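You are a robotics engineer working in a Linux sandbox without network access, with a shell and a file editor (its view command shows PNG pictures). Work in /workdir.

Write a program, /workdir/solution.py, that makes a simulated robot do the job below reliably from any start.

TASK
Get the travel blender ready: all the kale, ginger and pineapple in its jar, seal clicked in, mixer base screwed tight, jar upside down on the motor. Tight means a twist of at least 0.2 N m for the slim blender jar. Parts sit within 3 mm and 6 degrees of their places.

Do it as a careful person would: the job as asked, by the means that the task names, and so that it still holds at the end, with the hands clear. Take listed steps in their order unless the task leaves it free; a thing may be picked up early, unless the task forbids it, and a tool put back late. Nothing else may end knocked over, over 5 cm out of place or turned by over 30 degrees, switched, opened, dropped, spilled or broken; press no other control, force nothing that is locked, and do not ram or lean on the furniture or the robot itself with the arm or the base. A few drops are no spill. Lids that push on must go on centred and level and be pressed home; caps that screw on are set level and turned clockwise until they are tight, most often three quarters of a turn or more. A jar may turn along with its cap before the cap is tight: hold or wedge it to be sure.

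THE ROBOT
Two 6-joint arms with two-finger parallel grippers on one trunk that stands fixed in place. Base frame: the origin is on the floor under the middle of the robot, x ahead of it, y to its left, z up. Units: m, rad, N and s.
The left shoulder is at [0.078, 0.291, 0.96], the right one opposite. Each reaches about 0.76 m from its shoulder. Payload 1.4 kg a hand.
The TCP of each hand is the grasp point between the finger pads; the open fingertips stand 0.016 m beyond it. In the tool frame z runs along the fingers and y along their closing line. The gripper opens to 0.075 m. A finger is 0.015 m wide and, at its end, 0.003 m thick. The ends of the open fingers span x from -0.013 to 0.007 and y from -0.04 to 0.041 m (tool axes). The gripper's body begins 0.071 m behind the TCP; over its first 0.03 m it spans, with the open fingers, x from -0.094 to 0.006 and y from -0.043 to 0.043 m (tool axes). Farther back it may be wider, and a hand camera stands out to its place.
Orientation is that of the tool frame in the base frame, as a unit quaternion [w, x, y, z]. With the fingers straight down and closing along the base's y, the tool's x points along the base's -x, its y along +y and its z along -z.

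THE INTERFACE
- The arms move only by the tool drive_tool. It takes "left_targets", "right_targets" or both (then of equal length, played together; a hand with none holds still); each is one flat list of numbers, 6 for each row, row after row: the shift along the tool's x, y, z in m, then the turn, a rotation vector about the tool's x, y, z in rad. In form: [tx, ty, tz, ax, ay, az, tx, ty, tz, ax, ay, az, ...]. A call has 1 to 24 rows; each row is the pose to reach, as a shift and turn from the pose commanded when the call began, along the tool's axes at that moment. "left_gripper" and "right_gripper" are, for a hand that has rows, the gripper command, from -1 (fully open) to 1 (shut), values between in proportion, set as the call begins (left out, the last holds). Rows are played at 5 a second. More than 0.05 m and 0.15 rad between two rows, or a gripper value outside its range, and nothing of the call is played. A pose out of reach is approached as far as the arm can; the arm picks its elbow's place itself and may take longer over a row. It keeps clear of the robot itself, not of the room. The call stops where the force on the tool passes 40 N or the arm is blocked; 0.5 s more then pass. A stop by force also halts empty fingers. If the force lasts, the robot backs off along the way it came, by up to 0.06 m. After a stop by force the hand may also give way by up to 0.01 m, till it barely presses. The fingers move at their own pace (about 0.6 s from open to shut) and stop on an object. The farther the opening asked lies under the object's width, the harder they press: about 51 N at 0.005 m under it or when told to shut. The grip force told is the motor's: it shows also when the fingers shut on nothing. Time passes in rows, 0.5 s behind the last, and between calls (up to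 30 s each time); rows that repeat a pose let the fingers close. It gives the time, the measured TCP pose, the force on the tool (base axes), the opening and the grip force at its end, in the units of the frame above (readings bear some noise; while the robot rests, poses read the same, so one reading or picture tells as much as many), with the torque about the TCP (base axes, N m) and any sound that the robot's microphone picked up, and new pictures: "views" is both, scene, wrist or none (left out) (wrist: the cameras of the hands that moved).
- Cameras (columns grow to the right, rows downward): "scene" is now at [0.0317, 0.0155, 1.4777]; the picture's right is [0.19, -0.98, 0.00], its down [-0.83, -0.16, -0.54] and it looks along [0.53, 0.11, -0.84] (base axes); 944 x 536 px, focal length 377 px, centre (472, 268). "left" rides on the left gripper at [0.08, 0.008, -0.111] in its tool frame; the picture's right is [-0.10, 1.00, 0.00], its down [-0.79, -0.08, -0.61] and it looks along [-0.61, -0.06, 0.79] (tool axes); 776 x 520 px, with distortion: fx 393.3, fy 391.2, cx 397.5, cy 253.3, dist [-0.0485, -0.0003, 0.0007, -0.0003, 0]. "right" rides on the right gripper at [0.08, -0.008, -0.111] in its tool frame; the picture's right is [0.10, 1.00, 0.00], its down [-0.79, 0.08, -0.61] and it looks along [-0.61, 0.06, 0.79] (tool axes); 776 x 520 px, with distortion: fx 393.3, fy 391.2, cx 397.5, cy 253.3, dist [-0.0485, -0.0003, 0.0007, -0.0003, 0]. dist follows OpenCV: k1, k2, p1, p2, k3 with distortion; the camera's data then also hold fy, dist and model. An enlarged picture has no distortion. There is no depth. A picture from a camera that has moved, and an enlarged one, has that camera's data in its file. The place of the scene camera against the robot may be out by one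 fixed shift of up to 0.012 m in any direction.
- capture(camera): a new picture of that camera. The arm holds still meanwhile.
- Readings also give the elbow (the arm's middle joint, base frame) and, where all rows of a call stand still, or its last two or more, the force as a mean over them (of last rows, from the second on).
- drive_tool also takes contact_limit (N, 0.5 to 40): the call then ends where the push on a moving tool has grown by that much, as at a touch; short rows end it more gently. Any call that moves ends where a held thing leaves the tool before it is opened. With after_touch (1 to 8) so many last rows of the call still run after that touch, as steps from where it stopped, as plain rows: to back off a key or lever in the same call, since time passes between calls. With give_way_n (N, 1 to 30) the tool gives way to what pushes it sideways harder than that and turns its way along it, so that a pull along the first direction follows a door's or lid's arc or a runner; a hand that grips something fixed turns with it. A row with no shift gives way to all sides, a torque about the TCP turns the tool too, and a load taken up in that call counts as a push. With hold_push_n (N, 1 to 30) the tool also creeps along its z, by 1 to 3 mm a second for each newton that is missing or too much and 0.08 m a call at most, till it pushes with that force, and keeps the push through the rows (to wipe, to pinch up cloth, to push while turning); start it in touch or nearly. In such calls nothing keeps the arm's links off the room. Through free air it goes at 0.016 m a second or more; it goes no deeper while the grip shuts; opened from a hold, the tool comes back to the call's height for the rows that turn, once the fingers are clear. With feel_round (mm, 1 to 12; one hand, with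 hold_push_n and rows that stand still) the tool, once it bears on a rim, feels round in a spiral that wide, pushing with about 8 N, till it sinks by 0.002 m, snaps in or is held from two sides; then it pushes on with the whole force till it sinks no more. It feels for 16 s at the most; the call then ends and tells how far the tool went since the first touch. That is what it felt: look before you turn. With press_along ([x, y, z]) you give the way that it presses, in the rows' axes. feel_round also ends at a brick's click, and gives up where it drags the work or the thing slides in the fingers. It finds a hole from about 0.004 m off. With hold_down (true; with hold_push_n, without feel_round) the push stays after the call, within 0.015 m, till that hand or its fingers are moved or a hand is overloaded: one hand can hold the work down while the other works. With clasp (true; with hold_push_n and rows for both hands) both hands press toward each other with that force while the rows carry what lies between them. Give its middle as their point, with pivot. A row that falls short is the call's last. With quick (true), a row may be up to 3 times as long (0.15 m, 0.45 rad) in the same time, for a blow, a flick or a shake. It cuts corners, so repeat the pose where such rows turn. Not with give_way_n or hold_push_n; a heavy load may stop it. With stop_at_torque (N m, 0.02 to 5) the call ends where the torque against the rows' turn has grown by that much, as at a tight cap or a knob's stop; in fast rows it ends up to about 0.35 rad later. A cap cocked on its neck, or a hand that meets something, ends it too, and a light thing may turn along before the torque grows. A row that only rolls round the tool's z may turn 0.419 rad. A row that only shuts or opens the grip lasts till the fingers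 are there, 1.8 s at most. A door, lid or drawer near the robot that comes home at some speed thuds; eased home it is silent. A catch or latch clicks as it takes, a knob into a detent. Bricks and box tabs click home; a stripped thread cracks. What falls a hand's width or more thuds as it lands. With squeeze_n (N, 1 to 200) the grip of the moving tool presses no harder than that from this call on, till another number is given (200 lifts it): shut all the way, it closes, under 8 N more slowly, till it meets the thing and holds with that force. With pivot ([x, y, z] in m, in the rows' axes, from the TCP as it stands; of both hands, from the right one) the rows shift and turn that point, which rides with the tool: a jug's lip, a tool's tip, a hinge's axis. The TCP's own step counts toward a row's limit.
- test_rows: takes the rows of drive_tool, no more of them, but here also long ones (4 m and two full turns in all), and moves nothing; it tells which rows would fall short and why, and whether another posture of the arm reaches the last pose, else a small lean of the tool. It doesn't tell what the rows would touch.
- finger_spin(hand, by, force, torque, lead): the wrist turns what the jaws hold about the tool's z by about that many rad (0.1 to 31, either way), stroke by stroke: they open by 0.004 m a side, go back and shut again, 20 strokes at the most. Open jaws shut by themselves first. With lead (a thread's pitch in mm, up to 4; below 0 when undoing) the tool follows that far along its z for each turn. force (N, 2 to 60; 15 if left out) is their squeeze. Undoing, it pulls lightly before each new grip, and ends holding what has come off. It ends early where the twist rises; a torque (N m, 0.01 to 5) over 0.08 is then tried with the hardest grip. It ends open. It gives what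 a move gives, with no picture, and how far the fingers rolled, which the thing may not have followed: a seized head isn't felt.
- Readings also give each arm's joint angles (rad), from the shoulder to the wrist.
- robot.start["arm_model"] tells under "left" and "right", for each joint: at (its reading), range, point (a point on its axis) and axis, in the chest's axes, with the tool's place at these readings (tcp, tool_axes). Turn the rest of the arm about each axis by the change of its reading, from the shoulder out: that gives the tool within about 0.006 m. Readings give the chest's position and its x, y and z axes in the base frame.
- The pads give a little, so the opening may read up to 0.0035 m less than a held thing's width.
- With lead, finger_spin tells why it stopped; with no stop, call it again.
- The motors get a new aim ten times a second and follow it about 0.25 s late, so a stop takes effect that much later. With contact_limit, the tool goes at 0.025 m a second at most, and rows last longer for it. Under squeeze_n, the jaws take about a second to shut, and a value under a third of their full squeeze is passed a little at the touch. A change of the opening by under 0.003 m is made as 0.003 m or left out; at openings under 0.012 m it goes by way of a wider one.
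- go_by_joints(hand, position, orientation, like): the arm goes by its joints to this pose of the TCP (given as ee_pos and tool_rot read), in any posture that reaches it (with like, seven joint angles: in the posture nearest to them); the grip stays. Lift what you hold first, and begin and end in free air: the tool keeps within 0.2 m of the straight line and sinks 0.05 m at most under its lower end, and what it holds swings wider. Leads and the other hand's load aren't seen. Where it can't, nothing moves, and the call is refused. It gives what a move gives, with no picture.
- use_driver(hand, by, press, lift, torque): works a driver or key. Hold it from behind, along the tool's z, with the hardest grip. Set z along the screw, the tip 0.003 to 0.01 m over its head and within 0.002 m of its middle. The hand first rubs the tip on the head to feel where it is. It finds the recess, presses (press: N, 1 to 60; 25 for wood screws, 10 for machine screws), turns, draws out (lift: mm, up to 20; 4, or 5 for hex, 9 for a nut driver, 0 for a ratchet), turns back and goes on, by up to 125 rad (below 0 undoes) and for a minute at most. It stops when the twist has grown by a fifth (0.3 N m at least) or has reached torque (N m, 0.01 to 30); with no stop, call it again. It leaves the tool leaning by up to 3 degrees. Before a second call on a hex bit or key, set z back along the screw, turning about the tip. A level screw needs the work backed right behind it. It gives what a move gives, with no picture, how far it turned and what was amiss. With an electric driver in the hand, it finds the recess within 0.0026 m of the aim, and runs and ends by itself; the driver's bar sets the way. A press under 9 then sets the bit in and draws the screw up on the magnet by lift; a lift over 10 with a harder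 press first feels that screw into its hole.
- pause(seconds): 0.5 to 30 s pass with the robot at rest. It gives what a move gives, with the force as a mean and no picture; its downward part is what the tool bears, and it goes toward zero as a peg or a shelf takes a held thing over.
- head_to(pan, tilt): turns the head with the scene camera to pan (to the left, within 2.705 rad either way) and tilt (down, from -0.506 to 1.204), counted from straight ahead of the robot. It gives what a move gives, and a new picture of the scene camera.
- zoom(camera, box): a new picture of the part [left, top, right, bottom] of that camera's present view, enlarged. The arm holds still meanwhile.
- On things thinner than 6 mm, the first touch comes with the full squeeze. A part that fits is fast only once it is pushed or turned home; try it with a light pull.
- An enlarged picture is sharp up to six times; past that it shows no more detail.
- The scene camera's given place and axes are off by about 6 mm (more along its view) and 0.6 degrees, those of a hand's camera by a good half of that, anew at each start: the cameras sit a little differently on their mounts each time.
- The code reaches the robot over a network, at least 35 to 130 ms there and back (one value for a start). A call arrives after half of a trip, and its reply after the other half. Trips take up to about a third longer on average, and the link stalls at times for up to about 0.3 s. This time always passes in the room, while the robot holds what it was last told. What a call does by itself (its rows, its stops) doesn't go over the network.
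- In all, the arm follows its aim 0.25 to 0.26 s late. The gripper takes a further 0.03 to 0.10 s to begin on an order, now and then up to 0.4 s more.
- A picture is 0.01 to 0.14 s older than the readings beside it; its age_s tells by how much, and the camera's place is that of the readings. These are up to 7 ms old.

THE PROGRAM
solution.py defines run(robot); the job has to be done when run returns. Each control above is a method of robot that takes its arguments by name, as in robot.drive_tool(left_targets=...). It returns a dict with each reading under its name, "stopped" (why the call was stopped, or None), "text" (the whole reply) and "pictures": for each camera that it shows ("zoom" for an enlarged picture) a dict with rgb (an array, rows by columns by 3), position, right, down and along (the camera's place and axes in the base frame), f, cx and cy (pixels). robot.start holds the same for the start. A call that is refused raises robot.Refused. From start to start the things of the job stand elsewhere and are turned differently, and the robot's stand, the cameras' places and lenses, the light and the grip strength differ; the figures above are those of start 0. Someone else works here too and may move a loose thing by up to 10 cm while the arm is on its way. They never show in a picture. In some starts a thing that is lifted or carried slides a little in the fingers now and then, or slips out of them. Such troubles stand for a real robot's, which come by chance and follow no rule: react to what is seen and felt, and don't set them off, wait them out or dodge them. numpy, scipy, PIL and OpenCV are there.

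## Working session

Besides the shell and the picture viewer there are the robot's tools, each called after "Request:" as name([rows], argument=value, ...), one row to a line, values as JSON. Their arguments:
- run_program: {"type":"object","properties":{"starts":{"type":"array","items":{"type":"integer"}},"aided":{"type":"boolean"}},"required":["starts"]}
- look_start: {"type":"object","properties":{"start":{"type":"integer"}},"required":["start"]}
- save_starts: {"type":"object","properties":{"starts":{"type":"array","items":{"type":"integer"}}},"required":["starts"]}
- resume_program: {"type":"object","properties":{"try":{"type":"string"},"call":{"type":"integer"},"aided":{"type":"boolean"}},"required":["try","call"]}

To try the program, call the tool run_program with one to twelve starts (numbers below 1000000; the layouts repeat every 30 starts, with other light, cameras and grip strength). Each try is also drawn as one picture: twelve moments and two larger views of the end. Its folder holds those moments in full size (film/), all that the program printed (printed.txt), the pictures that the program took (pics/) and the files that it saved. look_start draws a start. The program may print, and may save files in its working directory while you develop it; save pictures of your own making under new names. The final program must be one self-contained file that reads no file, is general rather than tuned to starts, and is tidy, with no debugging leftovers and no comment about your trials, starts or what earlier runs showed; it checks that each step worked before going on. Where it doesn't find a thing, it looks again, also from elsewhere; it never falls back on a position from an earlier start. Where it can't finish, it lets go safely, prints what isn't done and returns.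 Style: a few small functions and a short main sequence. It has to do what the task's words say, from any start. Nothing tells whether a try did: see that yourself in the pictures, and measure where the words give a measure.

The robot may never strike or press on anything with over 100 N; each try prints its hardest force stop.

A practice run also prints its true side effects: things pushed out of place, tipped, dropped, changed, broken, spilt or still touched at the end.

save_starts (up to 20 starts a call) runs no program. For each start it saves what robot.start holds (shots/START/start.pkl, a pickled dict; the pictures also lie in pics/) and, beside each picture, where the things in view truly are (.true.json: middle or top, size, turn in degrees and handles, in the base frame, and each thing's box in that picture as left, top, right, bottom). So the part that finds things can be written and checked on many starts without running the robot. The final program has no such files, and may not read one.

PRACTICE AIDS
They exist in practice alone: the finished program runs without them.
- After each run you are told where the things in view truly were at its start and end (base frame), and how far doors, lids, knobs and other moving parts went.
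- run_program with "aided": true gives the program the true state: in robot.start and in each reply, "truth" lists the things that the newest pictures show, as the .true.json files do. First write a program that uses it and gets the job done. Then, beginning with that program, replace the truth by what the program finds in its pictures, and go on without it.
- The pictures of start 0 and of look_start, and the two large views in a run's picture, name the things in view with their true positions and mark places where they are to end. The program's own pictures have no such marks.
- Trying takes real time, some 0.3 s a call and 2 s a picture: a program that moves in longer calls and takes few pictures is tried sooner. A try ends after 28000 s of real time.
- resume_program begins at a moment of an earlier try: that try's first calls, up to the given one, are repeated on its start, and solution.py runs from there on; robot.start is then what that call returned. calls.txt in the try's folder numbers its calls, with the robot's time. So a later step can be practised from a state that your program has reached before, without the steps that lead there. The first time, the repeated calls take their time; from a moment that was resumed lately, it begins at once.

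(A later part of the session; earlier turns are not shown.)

```bash
cd /workdir; ls; ls dev; ls runs | tail -20; cat dev/build.sh; wc -l dev/p[0-9]*.py; cat solution.py
```

```text
dev
food.txt
mont.py
pics
pnp0.py
runs
shots
solution.py
start0
tab.py
tab.txt
__pycache__
basic.py
build.sh
data.py
dense.py
harness.py
kin.py
lib.py
p1_geometry.py
p2_views.py
p3_outlines.py
p4_room.py
p5_calibration.py
p6_motion.py
p7_looking.py
t_cal.py
t_design.py
t_dims.py
t_find.py
t_flex.py
t_kin.py
t_model.py
t_ortho.py
t_prof.py
t_room.py
truepose.py
007_start0
008_start30
008_start41
008_start43
008_start48
008_start52
008_start59
009_start0
010_start0
011_start60
011_start62
011_start64
011_start69
011_start73
011_start78
011_start80
011_start82
011_start86
011_start89
012_start62
#!/bin/bash
cd /workdir/dev
for f in p[0-9]_*.py; do cat $f; echo; done | sed -e :a -e '/^\n*$/{$d;N;ba' -e '}' > lib.py
  127 dev/p1_geometry.py
   94 dev/p2_views.py
   86 dev/p3_outlines.py
   98 dev/p4_room.py
  135 dev/p5_calibration.py
  150 dev/p6_motion.py
   56 dev/p7_looking.py
  746 total
import sys; sys.path.insert(0,'/workdir/dev')
from harness import *
def run(robot):
    rig=Rig(Logged(robot)); t=time.process_time()
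    rig.f0=robot.start['pictures']['scene']['f']; rig.c0=np.array([472,268])
    calibrate(rig)
    for k in ('jar','motor','base','ring',*FOOD): rig.things+=sight(rig,rig.head,k,FOOD.get(k,1))
    print([(t.kind,t.at.round(3)) for t in rig.things],time.process_time()-t)
    checkpoint(rig,'cal')
    for i,(R,p) in enumerate([(aim(np.pi/2,1.5),[0.36,0.1,1.1]),(aim(np.pi/2,1.2,-1.2),[0.36,0.05,1.1]),(aim(np.pi/2,1.2,1.2),[0.36,0.05,1.1]),(aim(0.3,0.7),[0.5,-0.1,0.95])]):
        q,m=rig.calibration.joints('right',pose(R,p)); print(q,m)
        rig.travel('right',q)
        put('s%d'%i,spheres_on(rig,headzoom(rig,apply(pose(R,p),[-0.02,0,-0.11]),0.16)))
    v=View(rig.do('capture',camera='scene')['pictures']['scene'],rig.head.T); put('s4',spheres_on(rig,v))
    v=look(rig,'right'); put('s5',spheres_on(rig,v,['right']))
    # the platform, from the wrist
    q,m=rig.calibration.joints('right',pose(aim(2.2,0.5),[0.3,-0.05,0.95])); print(q,m); rig.travel('right',q)
    v=look(rig,'right'); import data; im=v.rgb.copy(); data.drawbox(v,im,PLATFORM); put('s6',im); pickle.dump(v,open('v6.pkl','wb'))
    im=rig.head.rgb.copy(); data.drawbox(rig.head,im,PLATFORM); put('s7',im)
```

```bash
cd /workdir/dev; cat p1_geometry.py p2_views.py p3_outlines.py
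```

```text
"""Gets the travel blender ready: food in the jar, seal clicked in, base screwed on, jar on the motor.

The head camera maps the grain of the table. Every picture of a hand camera is matched to that map,
which calibrates both arms and all three cameras; the things are then measured by their outlines.
"""
import cv2
import numpy as np
from scipy.spatial.distance import cdist
from scipy.spatial.transform import Rotation

# ---------------------------------------------------------------- geometry and the arms' kinematics

UP = np.array([0.0, 0.0, 1.0])
SIDE = {"left": 1.0, "right": -1.0}
OTHER = {"left": "right", "right": "left"}
UPPER_ARM, FOREARM, FOREARM_BEND, WRIST_LINK = 0.264, 0.2522, 0.2402, 0.0739
WRIST_IN_TOOL = np.array([-0.0441, 0.0, -0.1663])
LOW = np.array([-2.583, -1.536, 0.035, -1.536, 0.035, -2.059])
HIGH = np.array([3.019, 2.059, 3.054, 1.536, 3.107, 2.059])
PARK = np.array([0.0, -0.9, 2.0, 0.2, np.pi / 2, 0.0])
FULL_OPENING = 0.075
RANDOM = np.random.default_rng(0)


class Failed(Exception):
    """A step did not work."""


def norm(v):
    return np.linalg.norm(v, axis=-1)


def unit(v):
    return v / norm(v)[..., None]


def vector(x, y, z):
    return np.stack(np.broadcast_arrays(x, y, z), -1).astype(float)


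def rot(v):
    v = np.array(v, float)
    return Rotation.from_rotvec(v.reshape(-1, 3)).as_matrix().reshape(v.shape[:-1] + (3, 3))


def rotvec(R):
    return Rotation.from_matrix(R.reshape(-1, 3, 3).copy()).as_rotvec().reshape(R.shape[:-2] + (3,))


def pose(R=np.eye(3), p=(0, 0, 0)):
    T = np.zeros(np.broadcast_shapes(R.shape[:-2], np.shape(p)[:-1]) + (4, 4))
    T[..., :3, :3], T[..., :3, 3], T[..., 3, 3] = R, p, 1
    return T


def shift(x=0.0, y=0.0, z=0.0):
    return pose(p=vector(x, y, z))


def twist(x, about=np.zeros(3)):
    """The pose that turns by x[:3] about a point and shifts by x[3:]."""
    R = rot(x[..., :3])
    return pose(R, about - R @ about + x[..., 3:])


def spin(angle):
    return pose(rot(vector(0, 0, angle)))


def nudge(T, x):
    """T turned about its own origin by x[:3] and shifted by x[3:], both in the base's axes."""
    return pose(rot(x[..., :3]) @ T[..., :3, :3], T[..., :3, 3] + x[..., 3:])


def offset(A, B):
    """The nudge that takes B to A."""
    return np.concatenate([rotvec(A[..., :3, :3] @ np.swapaxes(B[..., :3, :3], -1, -2)), A[..., :3, 3] - B[..., :3, 3]], -1)


def bearing(v):
    return np.arctan2(v[..., 1], v[..., 0])


def apply(T, points):
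    return np.asarray(points) @ np.swapaxes(T[..., :3, :3], -1, -2) + (T[:3, 3] if T.ndim == 2 else T[..., None, :3, 3])


inv = np.linalg.inv


def aim(heading, slant, roll=0.0):
    """Tool axes with the fingers `slant` from straight down toward `heading`, rolled about themselves."""
    return rot(vector(0, 0, heading)) @ rot(vector(0, np.pi - slant, 0)) @ rot(vector(0, 0, roll))


def between(A, B, count):
    """`count` evenly spaced poses on the straight way from A to B, ending with B."""
    return nudge(A, np.linspace(0, offset(B, A), count + 1)[1:])


def chain(hand, q):
    """The poses of the upper arm, the forearm, the wrist link and the tool at the joint angles q."""
    s, q = SIDE[hand], np.moveaxis(q, -1, 0)
    upper = pose(rot(vector(0, 0, -s * q[0])), [0.06, 0.3 * s, 0.96]) @ pose(rot(vector(0, q[1], 0)), [0.02, 0, 0])
    fore = upper @ pose(rot(vector(0, q[2] - FOREARM_BEND, 0)), [0, 0, UPPER_ARM])
    wrist = fore @ pose(rot(vector(0, q[3] + FOREARM_BEND, 0)), [0, 0, FOREARM])
    swing = rot(vector(s * (np.pi / 2 - q[4]), 0, 0)) @ rot(vector(0, 0, -s * q[5]))
    return upper, fore, wrist, wrist @ pose(swing, [0, 0, WRIST_LINK]) @ pose(p=-WRIST_IN_TOOL)


def joints(hand, T):
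    """The joint angles for tool poses, and the elbow's margin to full stretch (below 0: out of reach)."""
    s = SIDE[hand]
    wrist = T[..., :3, 3] + T[..., :3, :3] @ WRIST_IN_TOOL - [0.06, 0.3 * s, 0.96]
    heading = bearing(wrist)
    R = rot(vector(0, 0, -heading)) @ T[..., :3, :3]
    pitch = (np.arctan2(R[..., 0, 2], R[..., 2, 2]) + 1) % (2 * np.pi) - 1
    swing = np.arcsin(np.clip(R[..., 1, 2], -1, 1))
    roll = np.arctan2(R[..., 1, 0], R[..., 1, 1])
    x = norm(wrist[..., :2]) - 0.02 - WRIST_LINK * np.sin(pitch)
    z = wrist[..., 2] - WRIST_LINK * np.cos(pitch)
    cosine = (x * x + z * z - UPPER_ARM ** 2 - FOREARM ** 2) / (2 * UPPER_ARM * FOREARM)
    bend = np.arccos(np.clip(cosine, -1, 1))
    lift = np.arctan2(x, z) - np.arctan2(FOREARM * np.sin(bend), UPPER_ARM + FOREARM * np.cos(bend))
    elbow = bend + FOREARM_BEND
    return np.stack([-s * heading, lift, elbow, pitch - lift - elbow, np.pi / 2 + s * swing, -s * roll], -1), 2 * (0.985 - cosine)

# ---------------------------------------------------------------- pictures

TABLE = 0.74


def blur(image, sigma):
    return cv2.GaussianBlur(image.astype(np.float32), (0, 0), sigma)


def grow(mask, radius):
    """The mask widened by so many pixels, or narrowed if the radius is below 0."""
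    disc = cv2.getStructuringElement(cv2.MORPH_ELLIPSE, (2 * abs(radius) + 1,) * 2)
    return (cv2.dilate if radius > 0 else cv2.erode)(mask.astype(np.uint8), disc) > 0


def grid(low, high, step, z=TABLE):
    """Points that fill a level rectangle; rows run along x and columns along y."""
    return vector(np.arange(low[0], high[0], step)[:, None], np.arange(low[1], high[1], step), z)


def camera_pose(picture):
    return pose(rot(rotvec(np.transpose([picture[axis] for axis in ("right", "down", "along")]))), picture["position"])


def stitch(pictures):
    """One picture of the whole table from the head camera's picture and enlarged parts of it."""
    f, centre = pictures[-1]["f"], pictures[-1]["f"] * np.array([1.05, 0.5])
    rgb = np.zeros((*np.int32(2 * centre[::-1]), 3), np.uint8)
    for part in pictures:
        k = f / part["f"]
        move = np.c_[k * np.eye(2), centre - 0.5 - k * (np.array([part["cx"], part["cy"]]) - 0.5)]
        cv2.warpAffine(part["rgb"], move, rgb.shape[1::-1], rgb, borderMode=cv2.BORDER_TRANSPARENT)
    return {"rgb": rgb, "f": f, "cx": centre[0], "cy": centre[1]}


def ramp(x, low, high):
    return np.clip((x - low) / (high - low), 0, 1)


def wood_colour(tint, typical):
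    """The commonest tint near the typical one."""
    for radius in (0.2, 0.12, 0.08):
        typical = np.median(np.r_[tint[norm((tint - typical) * [1, 1.6]) < radius], [typical] * 300], 0)
    return typical


# Maps that make a material stand out, from log brightness and from yellowness and redness beside the table's wood.
MAPS = {
    "light": lambda light, yellow, red: light,
    "edge": lambda light, yellow, red: light / 0.12,
    "tan edge": lambda light, yellow, red: np.where(grow((abs(yellow) > 0.3) | (abs(red) > 0.17), 2), np.nan, light / 0.15),
    "dark": lambda light, yellow, red: -light / 0.4,
    "haze": lambda light, yellow, red: np.where(grow((abs(yellow) > 0.33) | (abs(red) > 0.22), 1), np.nan, -yellow / 0.07),
    "wood": lambda light, yellow, red: grow((abs(blur(yellow, 1.5)) < 0.16) & (abs(blur(red, 1.5)) < 0.08), -2),
    "grey": lambda light, yellow, red: ramp(yellow, -0.15, -0.35) * ramp(red, -0.45, -0.38),
    "green": lambda light, yellow, red: 2 * ramp(red, -0.05, -0.3) * ramp(yellow, -0.45, -0.3),
    "yellow": lambda light, yellow, red: 2 * ramp(yellow, 0.05, 0.35) * ramp(red, 0.2, 0.08),
    "teal": lambda light, yellow, red: 2 * ramp(red, -0.03, -0.35) * ramp(yellow, -0.1, -0.3),
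    "orange": lambda light, yellow, red: 2 * ramp(red, 0.12, 0.45) * ramp(yellow, 0.0, 0.15),
}


class View:
    """A picture with its lens and the camera's pose."""

    def __init__(self, picture, T, wood=(0.54, 0.28)):
        self.T, self.rgb, self.maps = T, picture["rgb"], {}
        self.f = np.float32([picture["f"], picture.get("fy", picture["f"])])
        self.centre = np.float32([picture["cx"], picture["cy"]]) - 0.5
        self.dist = np.float32(picture.get("dist", np.zeros(5)))
        r, g, b = cv2.split(blur(self.rgb, 0.7) + 6)
        yellow, red = np.log(r * g / b ** 2) / 2, np.log(r / g)
        self.wood = wood_colour(np.c_[yellow[::4, ::4].ravel(), red[::4, ::4].ravel()], wood).tolist()
        self.channels = np.log((r + g + b) / 3), yellow - self.wood[0], red - self.wood[1]

    def map(self, name):
        if name not in self.maps:
            self.maps = dict(list(self.maps.items())[-2:], **{name: np.asarray(MAPS[name](*self.channels), np.float32)})
        return self.maps[name]

    def project(self, points, T=None):
        into = np.float32(inv(self.T if T is None else T))
        x, y, z = (into[:3, :3] @ np.float32(points).reshape(-1, 3).T + into[:3, 3:]).reshape(3, *points.shape[:-1])
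        x, y = x / np.maximum(z, 1e-4), y / np.maximum(z, 1e-4)
        if self.dist.any():
            k1, k2, p1, p2, _ = self.dist
            r2 = np.minimum(x * x + y * y, 3)
            k = 1 + k1 * r2 + k2 * r2 * r2 + 2 * p1 * y + 2 * p2 * x
            x, y = k * x + p2 * r2, k * y + p1 * r2
        return np.stack([x * self.f[0] + self.centre[0], y * self.f[1] + self.centre[1]], -1)

    def sample(self, name, points, T=None, outside=0.0):
        """A map's values where a two-dimensional array of points shows."""
        return cv2.remap(self.map(name), self.project(points, T).clip(-9, 9999), None, cv2.INTER_LINEAR, borderValue=outside)
# ---------------------------------------------------------------- finding things by their outlines


def lathe(*profile):
    """Points on circles about z, each given as radius and height."""
    angles = np.linspace(0, 2 * np.pi, 48, endpoint=False)
    return np.concatenate([vector(r * np.cos(angles), r * np.sin(angles), z) for r, z in profile])


def block(x, y, z, rounding=0.0005, at=(0, 0, 0)):
    """Points on a box with rounded edges that stands on the given point."""
    ways = unit(np.mgrid[-5:6:2, -5:6:2, -5:6:2].reshape(3, -1).T)
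    return np.sign(ways) * (vector(x, y, z) / 2 - rounding) + ways * rounding + [0, 0, z / 2] + at


BITE, BOARD, REST = 0.023, 0.012, 0.015
RING_R, RING_HOLE, RING_H = 0.0265, 0.02, 0.004
BASE_R, BASE_H = 0.03, 0.036
JAR_R, JAR_H, NECK_R, NECK_H = 0.03, 0.155, 0.0265, 0.018
MOTOR_R, MOTOR_H, WELL_DEPTH = 0.048, 0.102, 0.02
JAR = lathe((JAR_R - 0.002, 0), (JAR_R, 0.003), (JAR_R, JAR_H - NECK_H), (NECK_R, JAR_H))

# Each thing is a list of convex parts: points on it, the map in which it stands out, and its weight (below 0: a hole).
SHAPES = {
    "kale": [(block(0.024, 0.024, 0.024, 0.009), "green", 1)],
    "ginger": [(block(0.022, 0.021, 0.022, 0.009), "tan edge", 1)],
    "pineapple": [(block(BITE, BITE, BITE, 0.0025), "yellow", 1)],
    "ring": [(lathe((RING_R, 0), (RING_R, RING_H)), "orange", 1), (lathe((RING_HOLE - 0.001, RING_H / 2)), "orange", -0.5)],
    "base": [(lathe((BASE_R - 0.0015, 0), (BASE_R - 0.0005, BASE_H)), "teal", 1)],
    "jar": [(JAR * [0.93, 0.93, 1], "haze", 1), (JAR, "edge", 0.7), (lathe((NECK_R, JAR_H)), "haze", 0.3)],
    "motor": [(lathe((0.0388, 0.081), (0.0367, MOTOR_H)), "dark", 1), (lathe((MOTOR_R, 0), (MOTOR_R, 0.008), (0.0367, MOTOR_H)), "dark", 0.7)],
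    "board": [(np.concatenate([lathe((0.015, 0), (0.015, BOARD)) + (x, y, 0) for x in (-0.1, 0.1) for y in (-0.06, 0.06)]), "edge", 1)],
    "rest": [(block(0.08, 0.072, 0.004), "edge", 1)] + [(block(0.07, 0.008, 0.011, at=(0, y, 0.004)), "edge", 0.5) for y in (-0.012, 0.012)],
}


def outline(cloud, eye, count):
    """Evenly spread points on the silhouette of a convex cloud, and the outward direction at each."""
    rays = cloud - eye
    axes = np.linalg.svd(rays.mean(0)[None])[2]
    flat = rays @ axes[1:].T / abs(rays @ axes[:1].T)
    hull = cv2.convexHull(flat.astype(np.float32), returnPoints=False)[:, 0]
    hull = np.r_[hull, hull[0]]
    length = np.r_[0, np.cumsum(norm(np.diff(flat[hull], axis=0)))]
    along = np.linspace(0, length[-1], count, endpoint=False)
    points = np.transpose([np.interp(along, length, c) for c in cloud[hull].T])
    out = unit(np.cross(np.diff(cloud[hull], axis=0)[np.searchsorted(length, along, "right") - 1], points - eye))
    return points, out * np.sign(np.sum(out * (points - cloud.mean(0))))


def contrast(view, shape, T, poses, width=0.0, count=80):
    """How well the picture shows the shape's outline, as it is at T, at each of the poses: from 0 to 1."""
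    eye = apply(inv(T), view.T[:3, 3])
    total = 0
    for cloud, name, weight in shape:
        points, out = outline(cloud, eye, count)
        out *= np.maximum(width, 1.8 * norm(points - eye) / view.f[0])[:, None]
        step = np.subtract(*(view.sample(name, apply(poses, points + side * out), outside=np.nan) for side in (-1, 1)))
        step = np.tanh(np.nan_to_num(step))
        total = total + (abs(step * weight) if "edge" in name else step * weight).mean(-1)
    return total / sum(abs(part[2]) for part in shape)


def fit(views, shape, T, spread):
    """The pose near T at which the outline suits the views best, and its score."""
    spread = np.array(spread, float)
    for _ in range(9):
        steps = RANDOM.normal(size=(100 * np.count_nonzero(spread), 6)) * spread
        scores = np.mean([contrast(view, shape, T, nudge(T, steps), 0.6 * spread[3:].max()) for view in views], 0)
        best = steps[np.argsort(-scores)[:len(steps) // 12]]
        T, spread = nudge(T, best.mean(0)), np.minimum(0.35 * spread + best.std(0), 0.8 * spread)
    return np.mean([contrast(view, shape, T, T[None]) for view in views]), T


def search(view, kind, spots, count=1, yaws=None):
    """The best few places among the spots for an upright thing, as score and pose, the best first."""
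    shape, eye = SHAPES[kind], view.T[:3, 3]
    poses = shift(*spots.T) @ spin(bearing(spots - eye)) if yaws is None else shift(*spots.T) @ spin(RANDOM.uniform(*yaws, len(spots)))
    middle = poses[norm(spots - spots.mean(0)).argmin()]
    scores = np.concatenate([contrast(view, shape, middle, part, 0.004, 32) for part in np.array_split(poses, len(poses) // 9000 + 1)])
    found = []
    while len(found) < count + 2 and scores.max() > 0.1:
        best = scores.argmax()
        found.append(fit([view], shape, poses[best], [0, 0, 0 if yaws is None else np.ptp(yaws) / 5, 0.004, 0.004, 0]))
        scores[norm(spots - spots[best]) < 0.02] = 0
    return sorted(found, key=lambda f: -f[0])[:count]
```

```bash
cd /workdir/dev; cat p4_room.py p5_calibration.py
```

```text
# ---------------------------------------------------------------- the table and what stands round it

MAP_LOW, MAP_HIGH, MAP_STEP = (0.1, -0.8), (1.0, 0.7), 0.0015


def box(T, low, high, corner=0.0):
    """A box with rounded upright edges, by its corners in the frame T: the way into its own frame, its half size, the rounding."""
    return inv(T @ shift(*np.add(low, high) / 2)), np.subtract(high, low) / 2, corner


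def box_distance(points, into, half, corner):
    local = (into[:3, :3] @ points.reshape(-1, 3).T + into[:3, 3:]).reshape(3, *points.shape[:-1])
    x, y, z = abs(local[0]) - half[0] + corner, abs(local[1]) - half[1] + corner, abs(local[2]) - half[2]
    level = np.sqrt(x.clip(0) ** 2 + y.clip(0) ** 2) + np.maximum(x, y).clip(max=0) - corner
    return np.sqrt(level.clip(0) ** 2 + z.clip(0) ** 2) + np.maximum(level, z).clip(max=0)


def largest(mask):
    _, labels, stats, _ = cv2.connectedComponentsWithStats(mask.astype(np.uint8))
    return labels == 1 + np.r_[stats[1:, 4], 0].argmax()


def grain(light, mask, fine, coarse):
    """The pattern of the wood between two scales."""
    mask = mask.astype(np.float32)
    fine, coarse = (blur(light * mask, s) / (blur(mask, s) + 1e-4) for s in (fine, coarse))
    return np.tanh((fine - coarse) / 0.03) * mask


def plank_direction(points, pattern):
    """The heading across the planks: seen from there the pattern lines up best."""
    headings = np.arange(-1.2, 1.2, 0.004)
    lines = [np.bincount(np.int32((points[:, :2] @ [np.cos(h), np.sin(h)] + 2) / 0.003), pattern) for h in headings]
    return headings[np.argmax([np.sum(line ** 2) for line in lines])]


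def find_leaflets(feet, frame):
    """Boxes for the leaning leaflets, from points where paper starts behind wood."""
    boxes = []
    while len(feet) > 40 and len(boxes) < 4:
        turns = frame @ spin(np.arange(-0.4, 0.4, 0.01))
        depth = np.rint(apply(inv(turns), feet)[..., 0] / 0.006).astype(int)
        votes = np.array([np.bincount(d.clip(0, 299), minlength=300) for d in depth])
        k, at = np.unravel_index(votes.argmax(), votes.shape)
        if votes[k, at] < 40:
            break
        ends = np.percentile(apply(inv(turns[k]), feet[depth[k] == at])[:, 1], [2, 98])
        sheet = turns[k] @ shift(at * 0.006) @ pose(rot([0, 0.45, 0]))
        boxes.append(box(sheet, (-0.003, ends[0] - 0.02, 0), (0.2, ends[1] + 0.02, 0.3)))
        feet = feet[abs(depth[k] - at) > 3]
    return boxes


class Room:
    """The table, the walls, the leaflets, the pack and the chopping board, as the head camera shows them."""

    def __init__(self, view):
        ground = grid(MAP_LOW, MAP_HIGH, MAP_STEP)
        wood = view.sample("wood", ground) > 0.9
        top = largest(grow(grow(wood, -4), 4))
        pattern = grain(view.sample("light", ground), top, 1.5, 8)
        self.frame = shift(z=TABLE) @ spin(plank_direction(ground[top][::3], pattern[top][::3]))
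        (self.front, right), (back, _) = np.percentile(apply(inv(self.frame), ground[top])[:, :2], [0.02, 99.98], 0)
        self.table = box(self.frame, (self.front, right, -0.2), (back, 2, 0))
        self.boxes = [box(self.frame, (-2, right - 0.5, -1), (2, right - 0.003, 2)), box(self.frame, (back, -2, -1), (2, 2, 2))]
        inside = box_distance(ground - 0.1 * UP, *self.table) < -0.004
        grey = grow(grow(view.sample("grey", ground) > 0.5, -8), 8)
        before = view.sample("grey", ground - 0.012 * self.frame[:3, 0]) < 0.3
        self.boxes += find_leaflets(ground[grey & ~grow(grey, -1) & before & inside], self.frame)
        pack = ground[largest(view.sample("yellow", ground + 0.036 * UP) * inside * self.is_open(ground) > 1)]
        if len(pack) > 900:
            (x, y), size, angle = cv2.minAreaRect(pack[:, :2].astype(np.float32))
            half = np.add(size, 0.03) / 2
            self.boxes.append(box(shift(x, y, TABLE) @ spin(np.radians(angle)), (*-half, 0), (*half, 0.038)))
        self.board = self.find_board(view)
        self.ground = self.surface(ground).astype(np.float32)
        self.bare = inside & (abs(box_distance(ground, *self.board)) > 0.012) & self.is_open(ground)

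    def is_open(self, points):
        """Whether the points of the table's plane lie on it, clear of what stands there for good."""
        clear = np.min([box_distance(points, *b) for b in self.boxes], 0) > 0.008
        return clear & (box_distance(points - 0.1 * UP, *self.table) < 0)

    def find_board(self, view):
        spots = self.spots(0.003, 0.07)
        yaw = bearing(self.frame[:3, 1])
        _, T = search(view, "board", spots[spots[:, 0] < 0.65], 5, (yaw - 0.2, yaw + 0.2))[0]
        return box(T, (-0.115, -0.075, -0.1), (0.115, 0.075, BOARD), 0.015)

    def spots(self, step=0.004, margin=0.01):
        """Places where something may stand."""
        points = grid(MAP_LOW, MAP_HIGH, step).reshape(-1, 3)
        return points[self.is_open(points) & (box_distance(points - 0.1 * UP, *self.table) < -margin)]

    def surface(self, points):
        """The points moved down or up onto the table or the board."""
        points = points * [1, 1, 0] + TABLE * UP
        return points + (box_distance(points, *self.board) < 0)[..., None] * BOARD * UP
# ---------------------------------------------------------------- calibration by the grain of the table

SLACK = np.repeat([0.003, 0.0007], 3)
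HEAD_SPREAD = np.repeat([0.008, 0.006], 3)
ARM_SPREAD = np.r_[0.008, 0.01, 0.01, 0.05, 0.05, 0.05, np.repeat([0.004, 0.0025, 0.004], 3), 0.01, 0.003, 0.003]
TIP_CORNERS = np.array([[0.005, -0.0396, 0.016], [0.005, 0.0396, 0.016]])


def patterns(views, poses, ground, bare, scales):
    """The grain on the ground as each view shows it, and where both see bare wood."""
    for view, T in zip(views, poses):
        bare = bare & (view.sample("wood", ground, T) > 0.99)
    return *(grain(view.sample("light", ground, T), bare, *scales) for view, T in zip(views, poses)), bare


def align_roughly(view, head, guesses, ground, bare):
    """The guess of the camera's pose that suits the head camera's map best, shifted along the table to fit."""
    ground, bare, margin = ground[::2, ::2], bare[::2, ::2], 14
    mapped = np.pad(patterns([head], [head.T], ground, bare, (1, 4))[0], margin)
    found = []
    for T in guesses:
        seen, mask = patterns([view], [T], ground, bare, (1, 4))
        scores = cv2.matchTemplate(mapped, seen, cv2.TM_CCORR) / np.sqrt(mask.sum() + 1)
        steps = np.subtract(np.unravel_index(scores.argmax(), scores.shape), margin)
        found.append((scores.max(), shift(*steps * 2 * MAP_STEP) @ T))
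    return max(found, key=lambda f: f[0])[1]


def align(view, head, T, ground, bare):
    """The poses of both cameras at which their pictures of the grain agree, the weights of that finding, and its quality."""
    poses, stiffness = np.array([T, head.T]), np.diag(np.repeat([100, 300, 400, 600], 3))
    for scales in [(3, 9)] * 3 + [(2, 6)] * 3 + [(1.1, 4)] * 6:
        a, b, mask = patterns([view, head], poses, ground, bare, scales)
        a, b = (p / np.sqrt(blur(p * p, 9) + 1e-3) for p in (a, b))
        likeness = blur(a * b, 9)
        used = grow(mask, -1) & (likeness > 0)
        gx, gy = (g[used] for g in np.gradient((a + b) / 2, MAP_STEP))
        columns = []
        for sign, pose_ in zip((1, -1), poses):
            ray = ground[used] - pose_[:3, 3]
            slope = sign * vector(gx, gy, -(gx * ray[:, 0] + gy * ray[:, 1]) / ray[:, 2])
            columns += [np.cross(ray, slope), slope]
        weight = (likeness / np.sqrt(1 + (a - b) ** 2))[used, None] / 4
        J, miss = np.hstack(columns) * weight, (a - b)[used] * weight[:, 0]
        poses = nudge(poses, 1.5 * np.linalg.solve(J.T @ J + stiffness ** 2, J.T @ miss).reshape(2, 6))
    weights = np.linalg.qr(np.r_[np.c_[J[:, :6], J], np.eye(18)[:6] / SLACK[:, None], np.zeros((12, 18))], mode="r")[6:, 6:]
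    return poses, weights, np.sum(likeness[mask]) / (mask.sum() + 1500)


def find_fingertips(views, mount):
    """The rays to the open fingers' outermost corners, which are dark in all the pictures."""
    light, lens = np.percentile([view.map("light") for view in views], 70, 0), views[0]
    tips = []
    for u, v in np.int32(lens.project(TIP_CORNERS, mount)):
        patch = cv2.resize(np.exp(light[v - 25:v + 25, u - 25:u + 25]), None, fx=4, fy=4)
        rows, columns = np.nonzero(largest(patch < np.percentile(patch, [3, 70]).mean()))
        end = rows < rows.min() + 12
        tips.append(np.array([columns[end].mean(), rows[end].mean() - 7]) / 4 + (u - 25.375, v - 25.375))
    return cv2.undistortPoints((np.array(tips)[:, None] - lens.centre) / lens.f, np.eye(3), lens.dist)[:, 0]


class Calibration:
    """The errors of the head camera's place and, for each arm, of its joints, its camera's mount and its stand."""

    def __init__(self, head, mounts):
        self.nominal_head, self.mounts, self.matches = head, mounts, {hand: [] for hand in SIDE}
        self.fingertips = {}
        self.spread = np.r_[HEAD_SPREAD, ARM_SPREAD, ARM_SPREAD]
        self.x = self.prior = 0 * self.spread
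        self.covariance = np.diag(self.spread ** 2)

    def errors(self, hand, x=None):
        joint, mount, stand = np.reshape((self.x if x is None else x)[6:], (2, 3, 6))[int(hand == "right")]
        return joint, twist(mount), twist(stand, np.array([0.06, 0.3 * SIDE[hand], 0.96]))

    def head(self, x=None):
        return nudge(self.nominal_head, (self.x if x is None else x)[:6])

    def links(self, hand, q, x=None):
        joint, _, stand = self.errors(hand, x)
        return [stand @ link for link in chain(hand, q + joint)]

    def camera(self, hand, q, x=None):
        return self.links(hand, q, x)[-1] @ self.mounts[hand] @ self.errors(hand, x)[1]

    def joints(self, hand, T):
        """The joint readings at which the tool is truly at T, and the least margin to a joint's limit."""
        joint, _, stand = self.errors(hand)
        q, stretch = joints(hand, inv(stand) @ T)
        q = q - joint
        return q, np.minimum(np.minimum(q - LOW, HIGH - q).min(-1), stretch)

    def misfit(self, x):
        misses = [(x - self.prior) / self.spread]
        for hand in SIDE:
            if self.matches[hand]:
                q, poses, weights = map(np.array, zip(*self.matches[hand]))
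                miss = np.einsum("nij,nj->ni", weights, np.c_[offset(self.camera(hand, q, x), poses[:, 0]), offset(self.head(x), poses[:, 1])])
                misses.append((miss / (1 + np.sum(miss ** 2, 1, keepdims=True) / 25) ** 0.25).ravel())
        for hand, rays in self.fingertips.items():
            tips = apply(inv(self.mounts[hand] @ self.errors(hand, x)[1]), TIP_CORNERS)
            misses.append((tips[:, :2] / tips[:, 2:] - rays).ravel() / 0.0018)
        return np.concatenate(misses)

    def add(self, hand, q, view, head, room):
        """Matches a picture of a hand camera to the head camera's map and, if it fits, learns from it."""
        near = room.bare & (view.sample("wood", room.ground) > 0) & (norm(room.ground - view.T[:3, 3]) < 0.5)
        if near.sum() < 2000:
            return
        window = tuple(slice(i.min(), i.max()) for i in np.nonzero(grow(near, 12)))
        ground, bare = room.ground[window], room.bare[window]
        draws = RANDOM.multivariate_normal(self.x, self.covariance, (40, 20, 8, 2)[min(len(self.matches[hand]), 3)])
        T = align_roughly(view, head, [view.T] + [self.camera(hand, q, x) for x in draws], ground, bare)
        poses, weights, quality = align(view, head, T, ground, bare)
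        if quality > 0.3:
            self.matches[hand].append((q, poses, weights))
            self.adjust()
            return self.matches[hand][-1]

    def adjust(self):
        for _ in range(3):
            miss = self.misfit(self.x)
            J = np.transpose([self.misfit(self.x + step) - miss for step in 1e-6 * np.eye(len(self.x))]) / 1e-6
            self.covariance = inv(J.T @ J)
            self.x = self.x - self.covariance @ J.T @ miss

    def fix_head(self):
        """From now on the head camera's pose stays, so that places once measured stay true."""
        self.prior[:6], self.spread[:6] = self.x[:6], 1e-6

    def matched_camera(self, hand, q, poses, weights):
        """The camera's pose with what one match tells beyond the model."""
        T = self.camera(hand, q)
        miss = weights @ np.r_[offset(T, poses[0]), offset(self.head(), poses[1])]
        return nudge(T, -SLACK ** 2 * (weights[:, :6].T @ miss))
```

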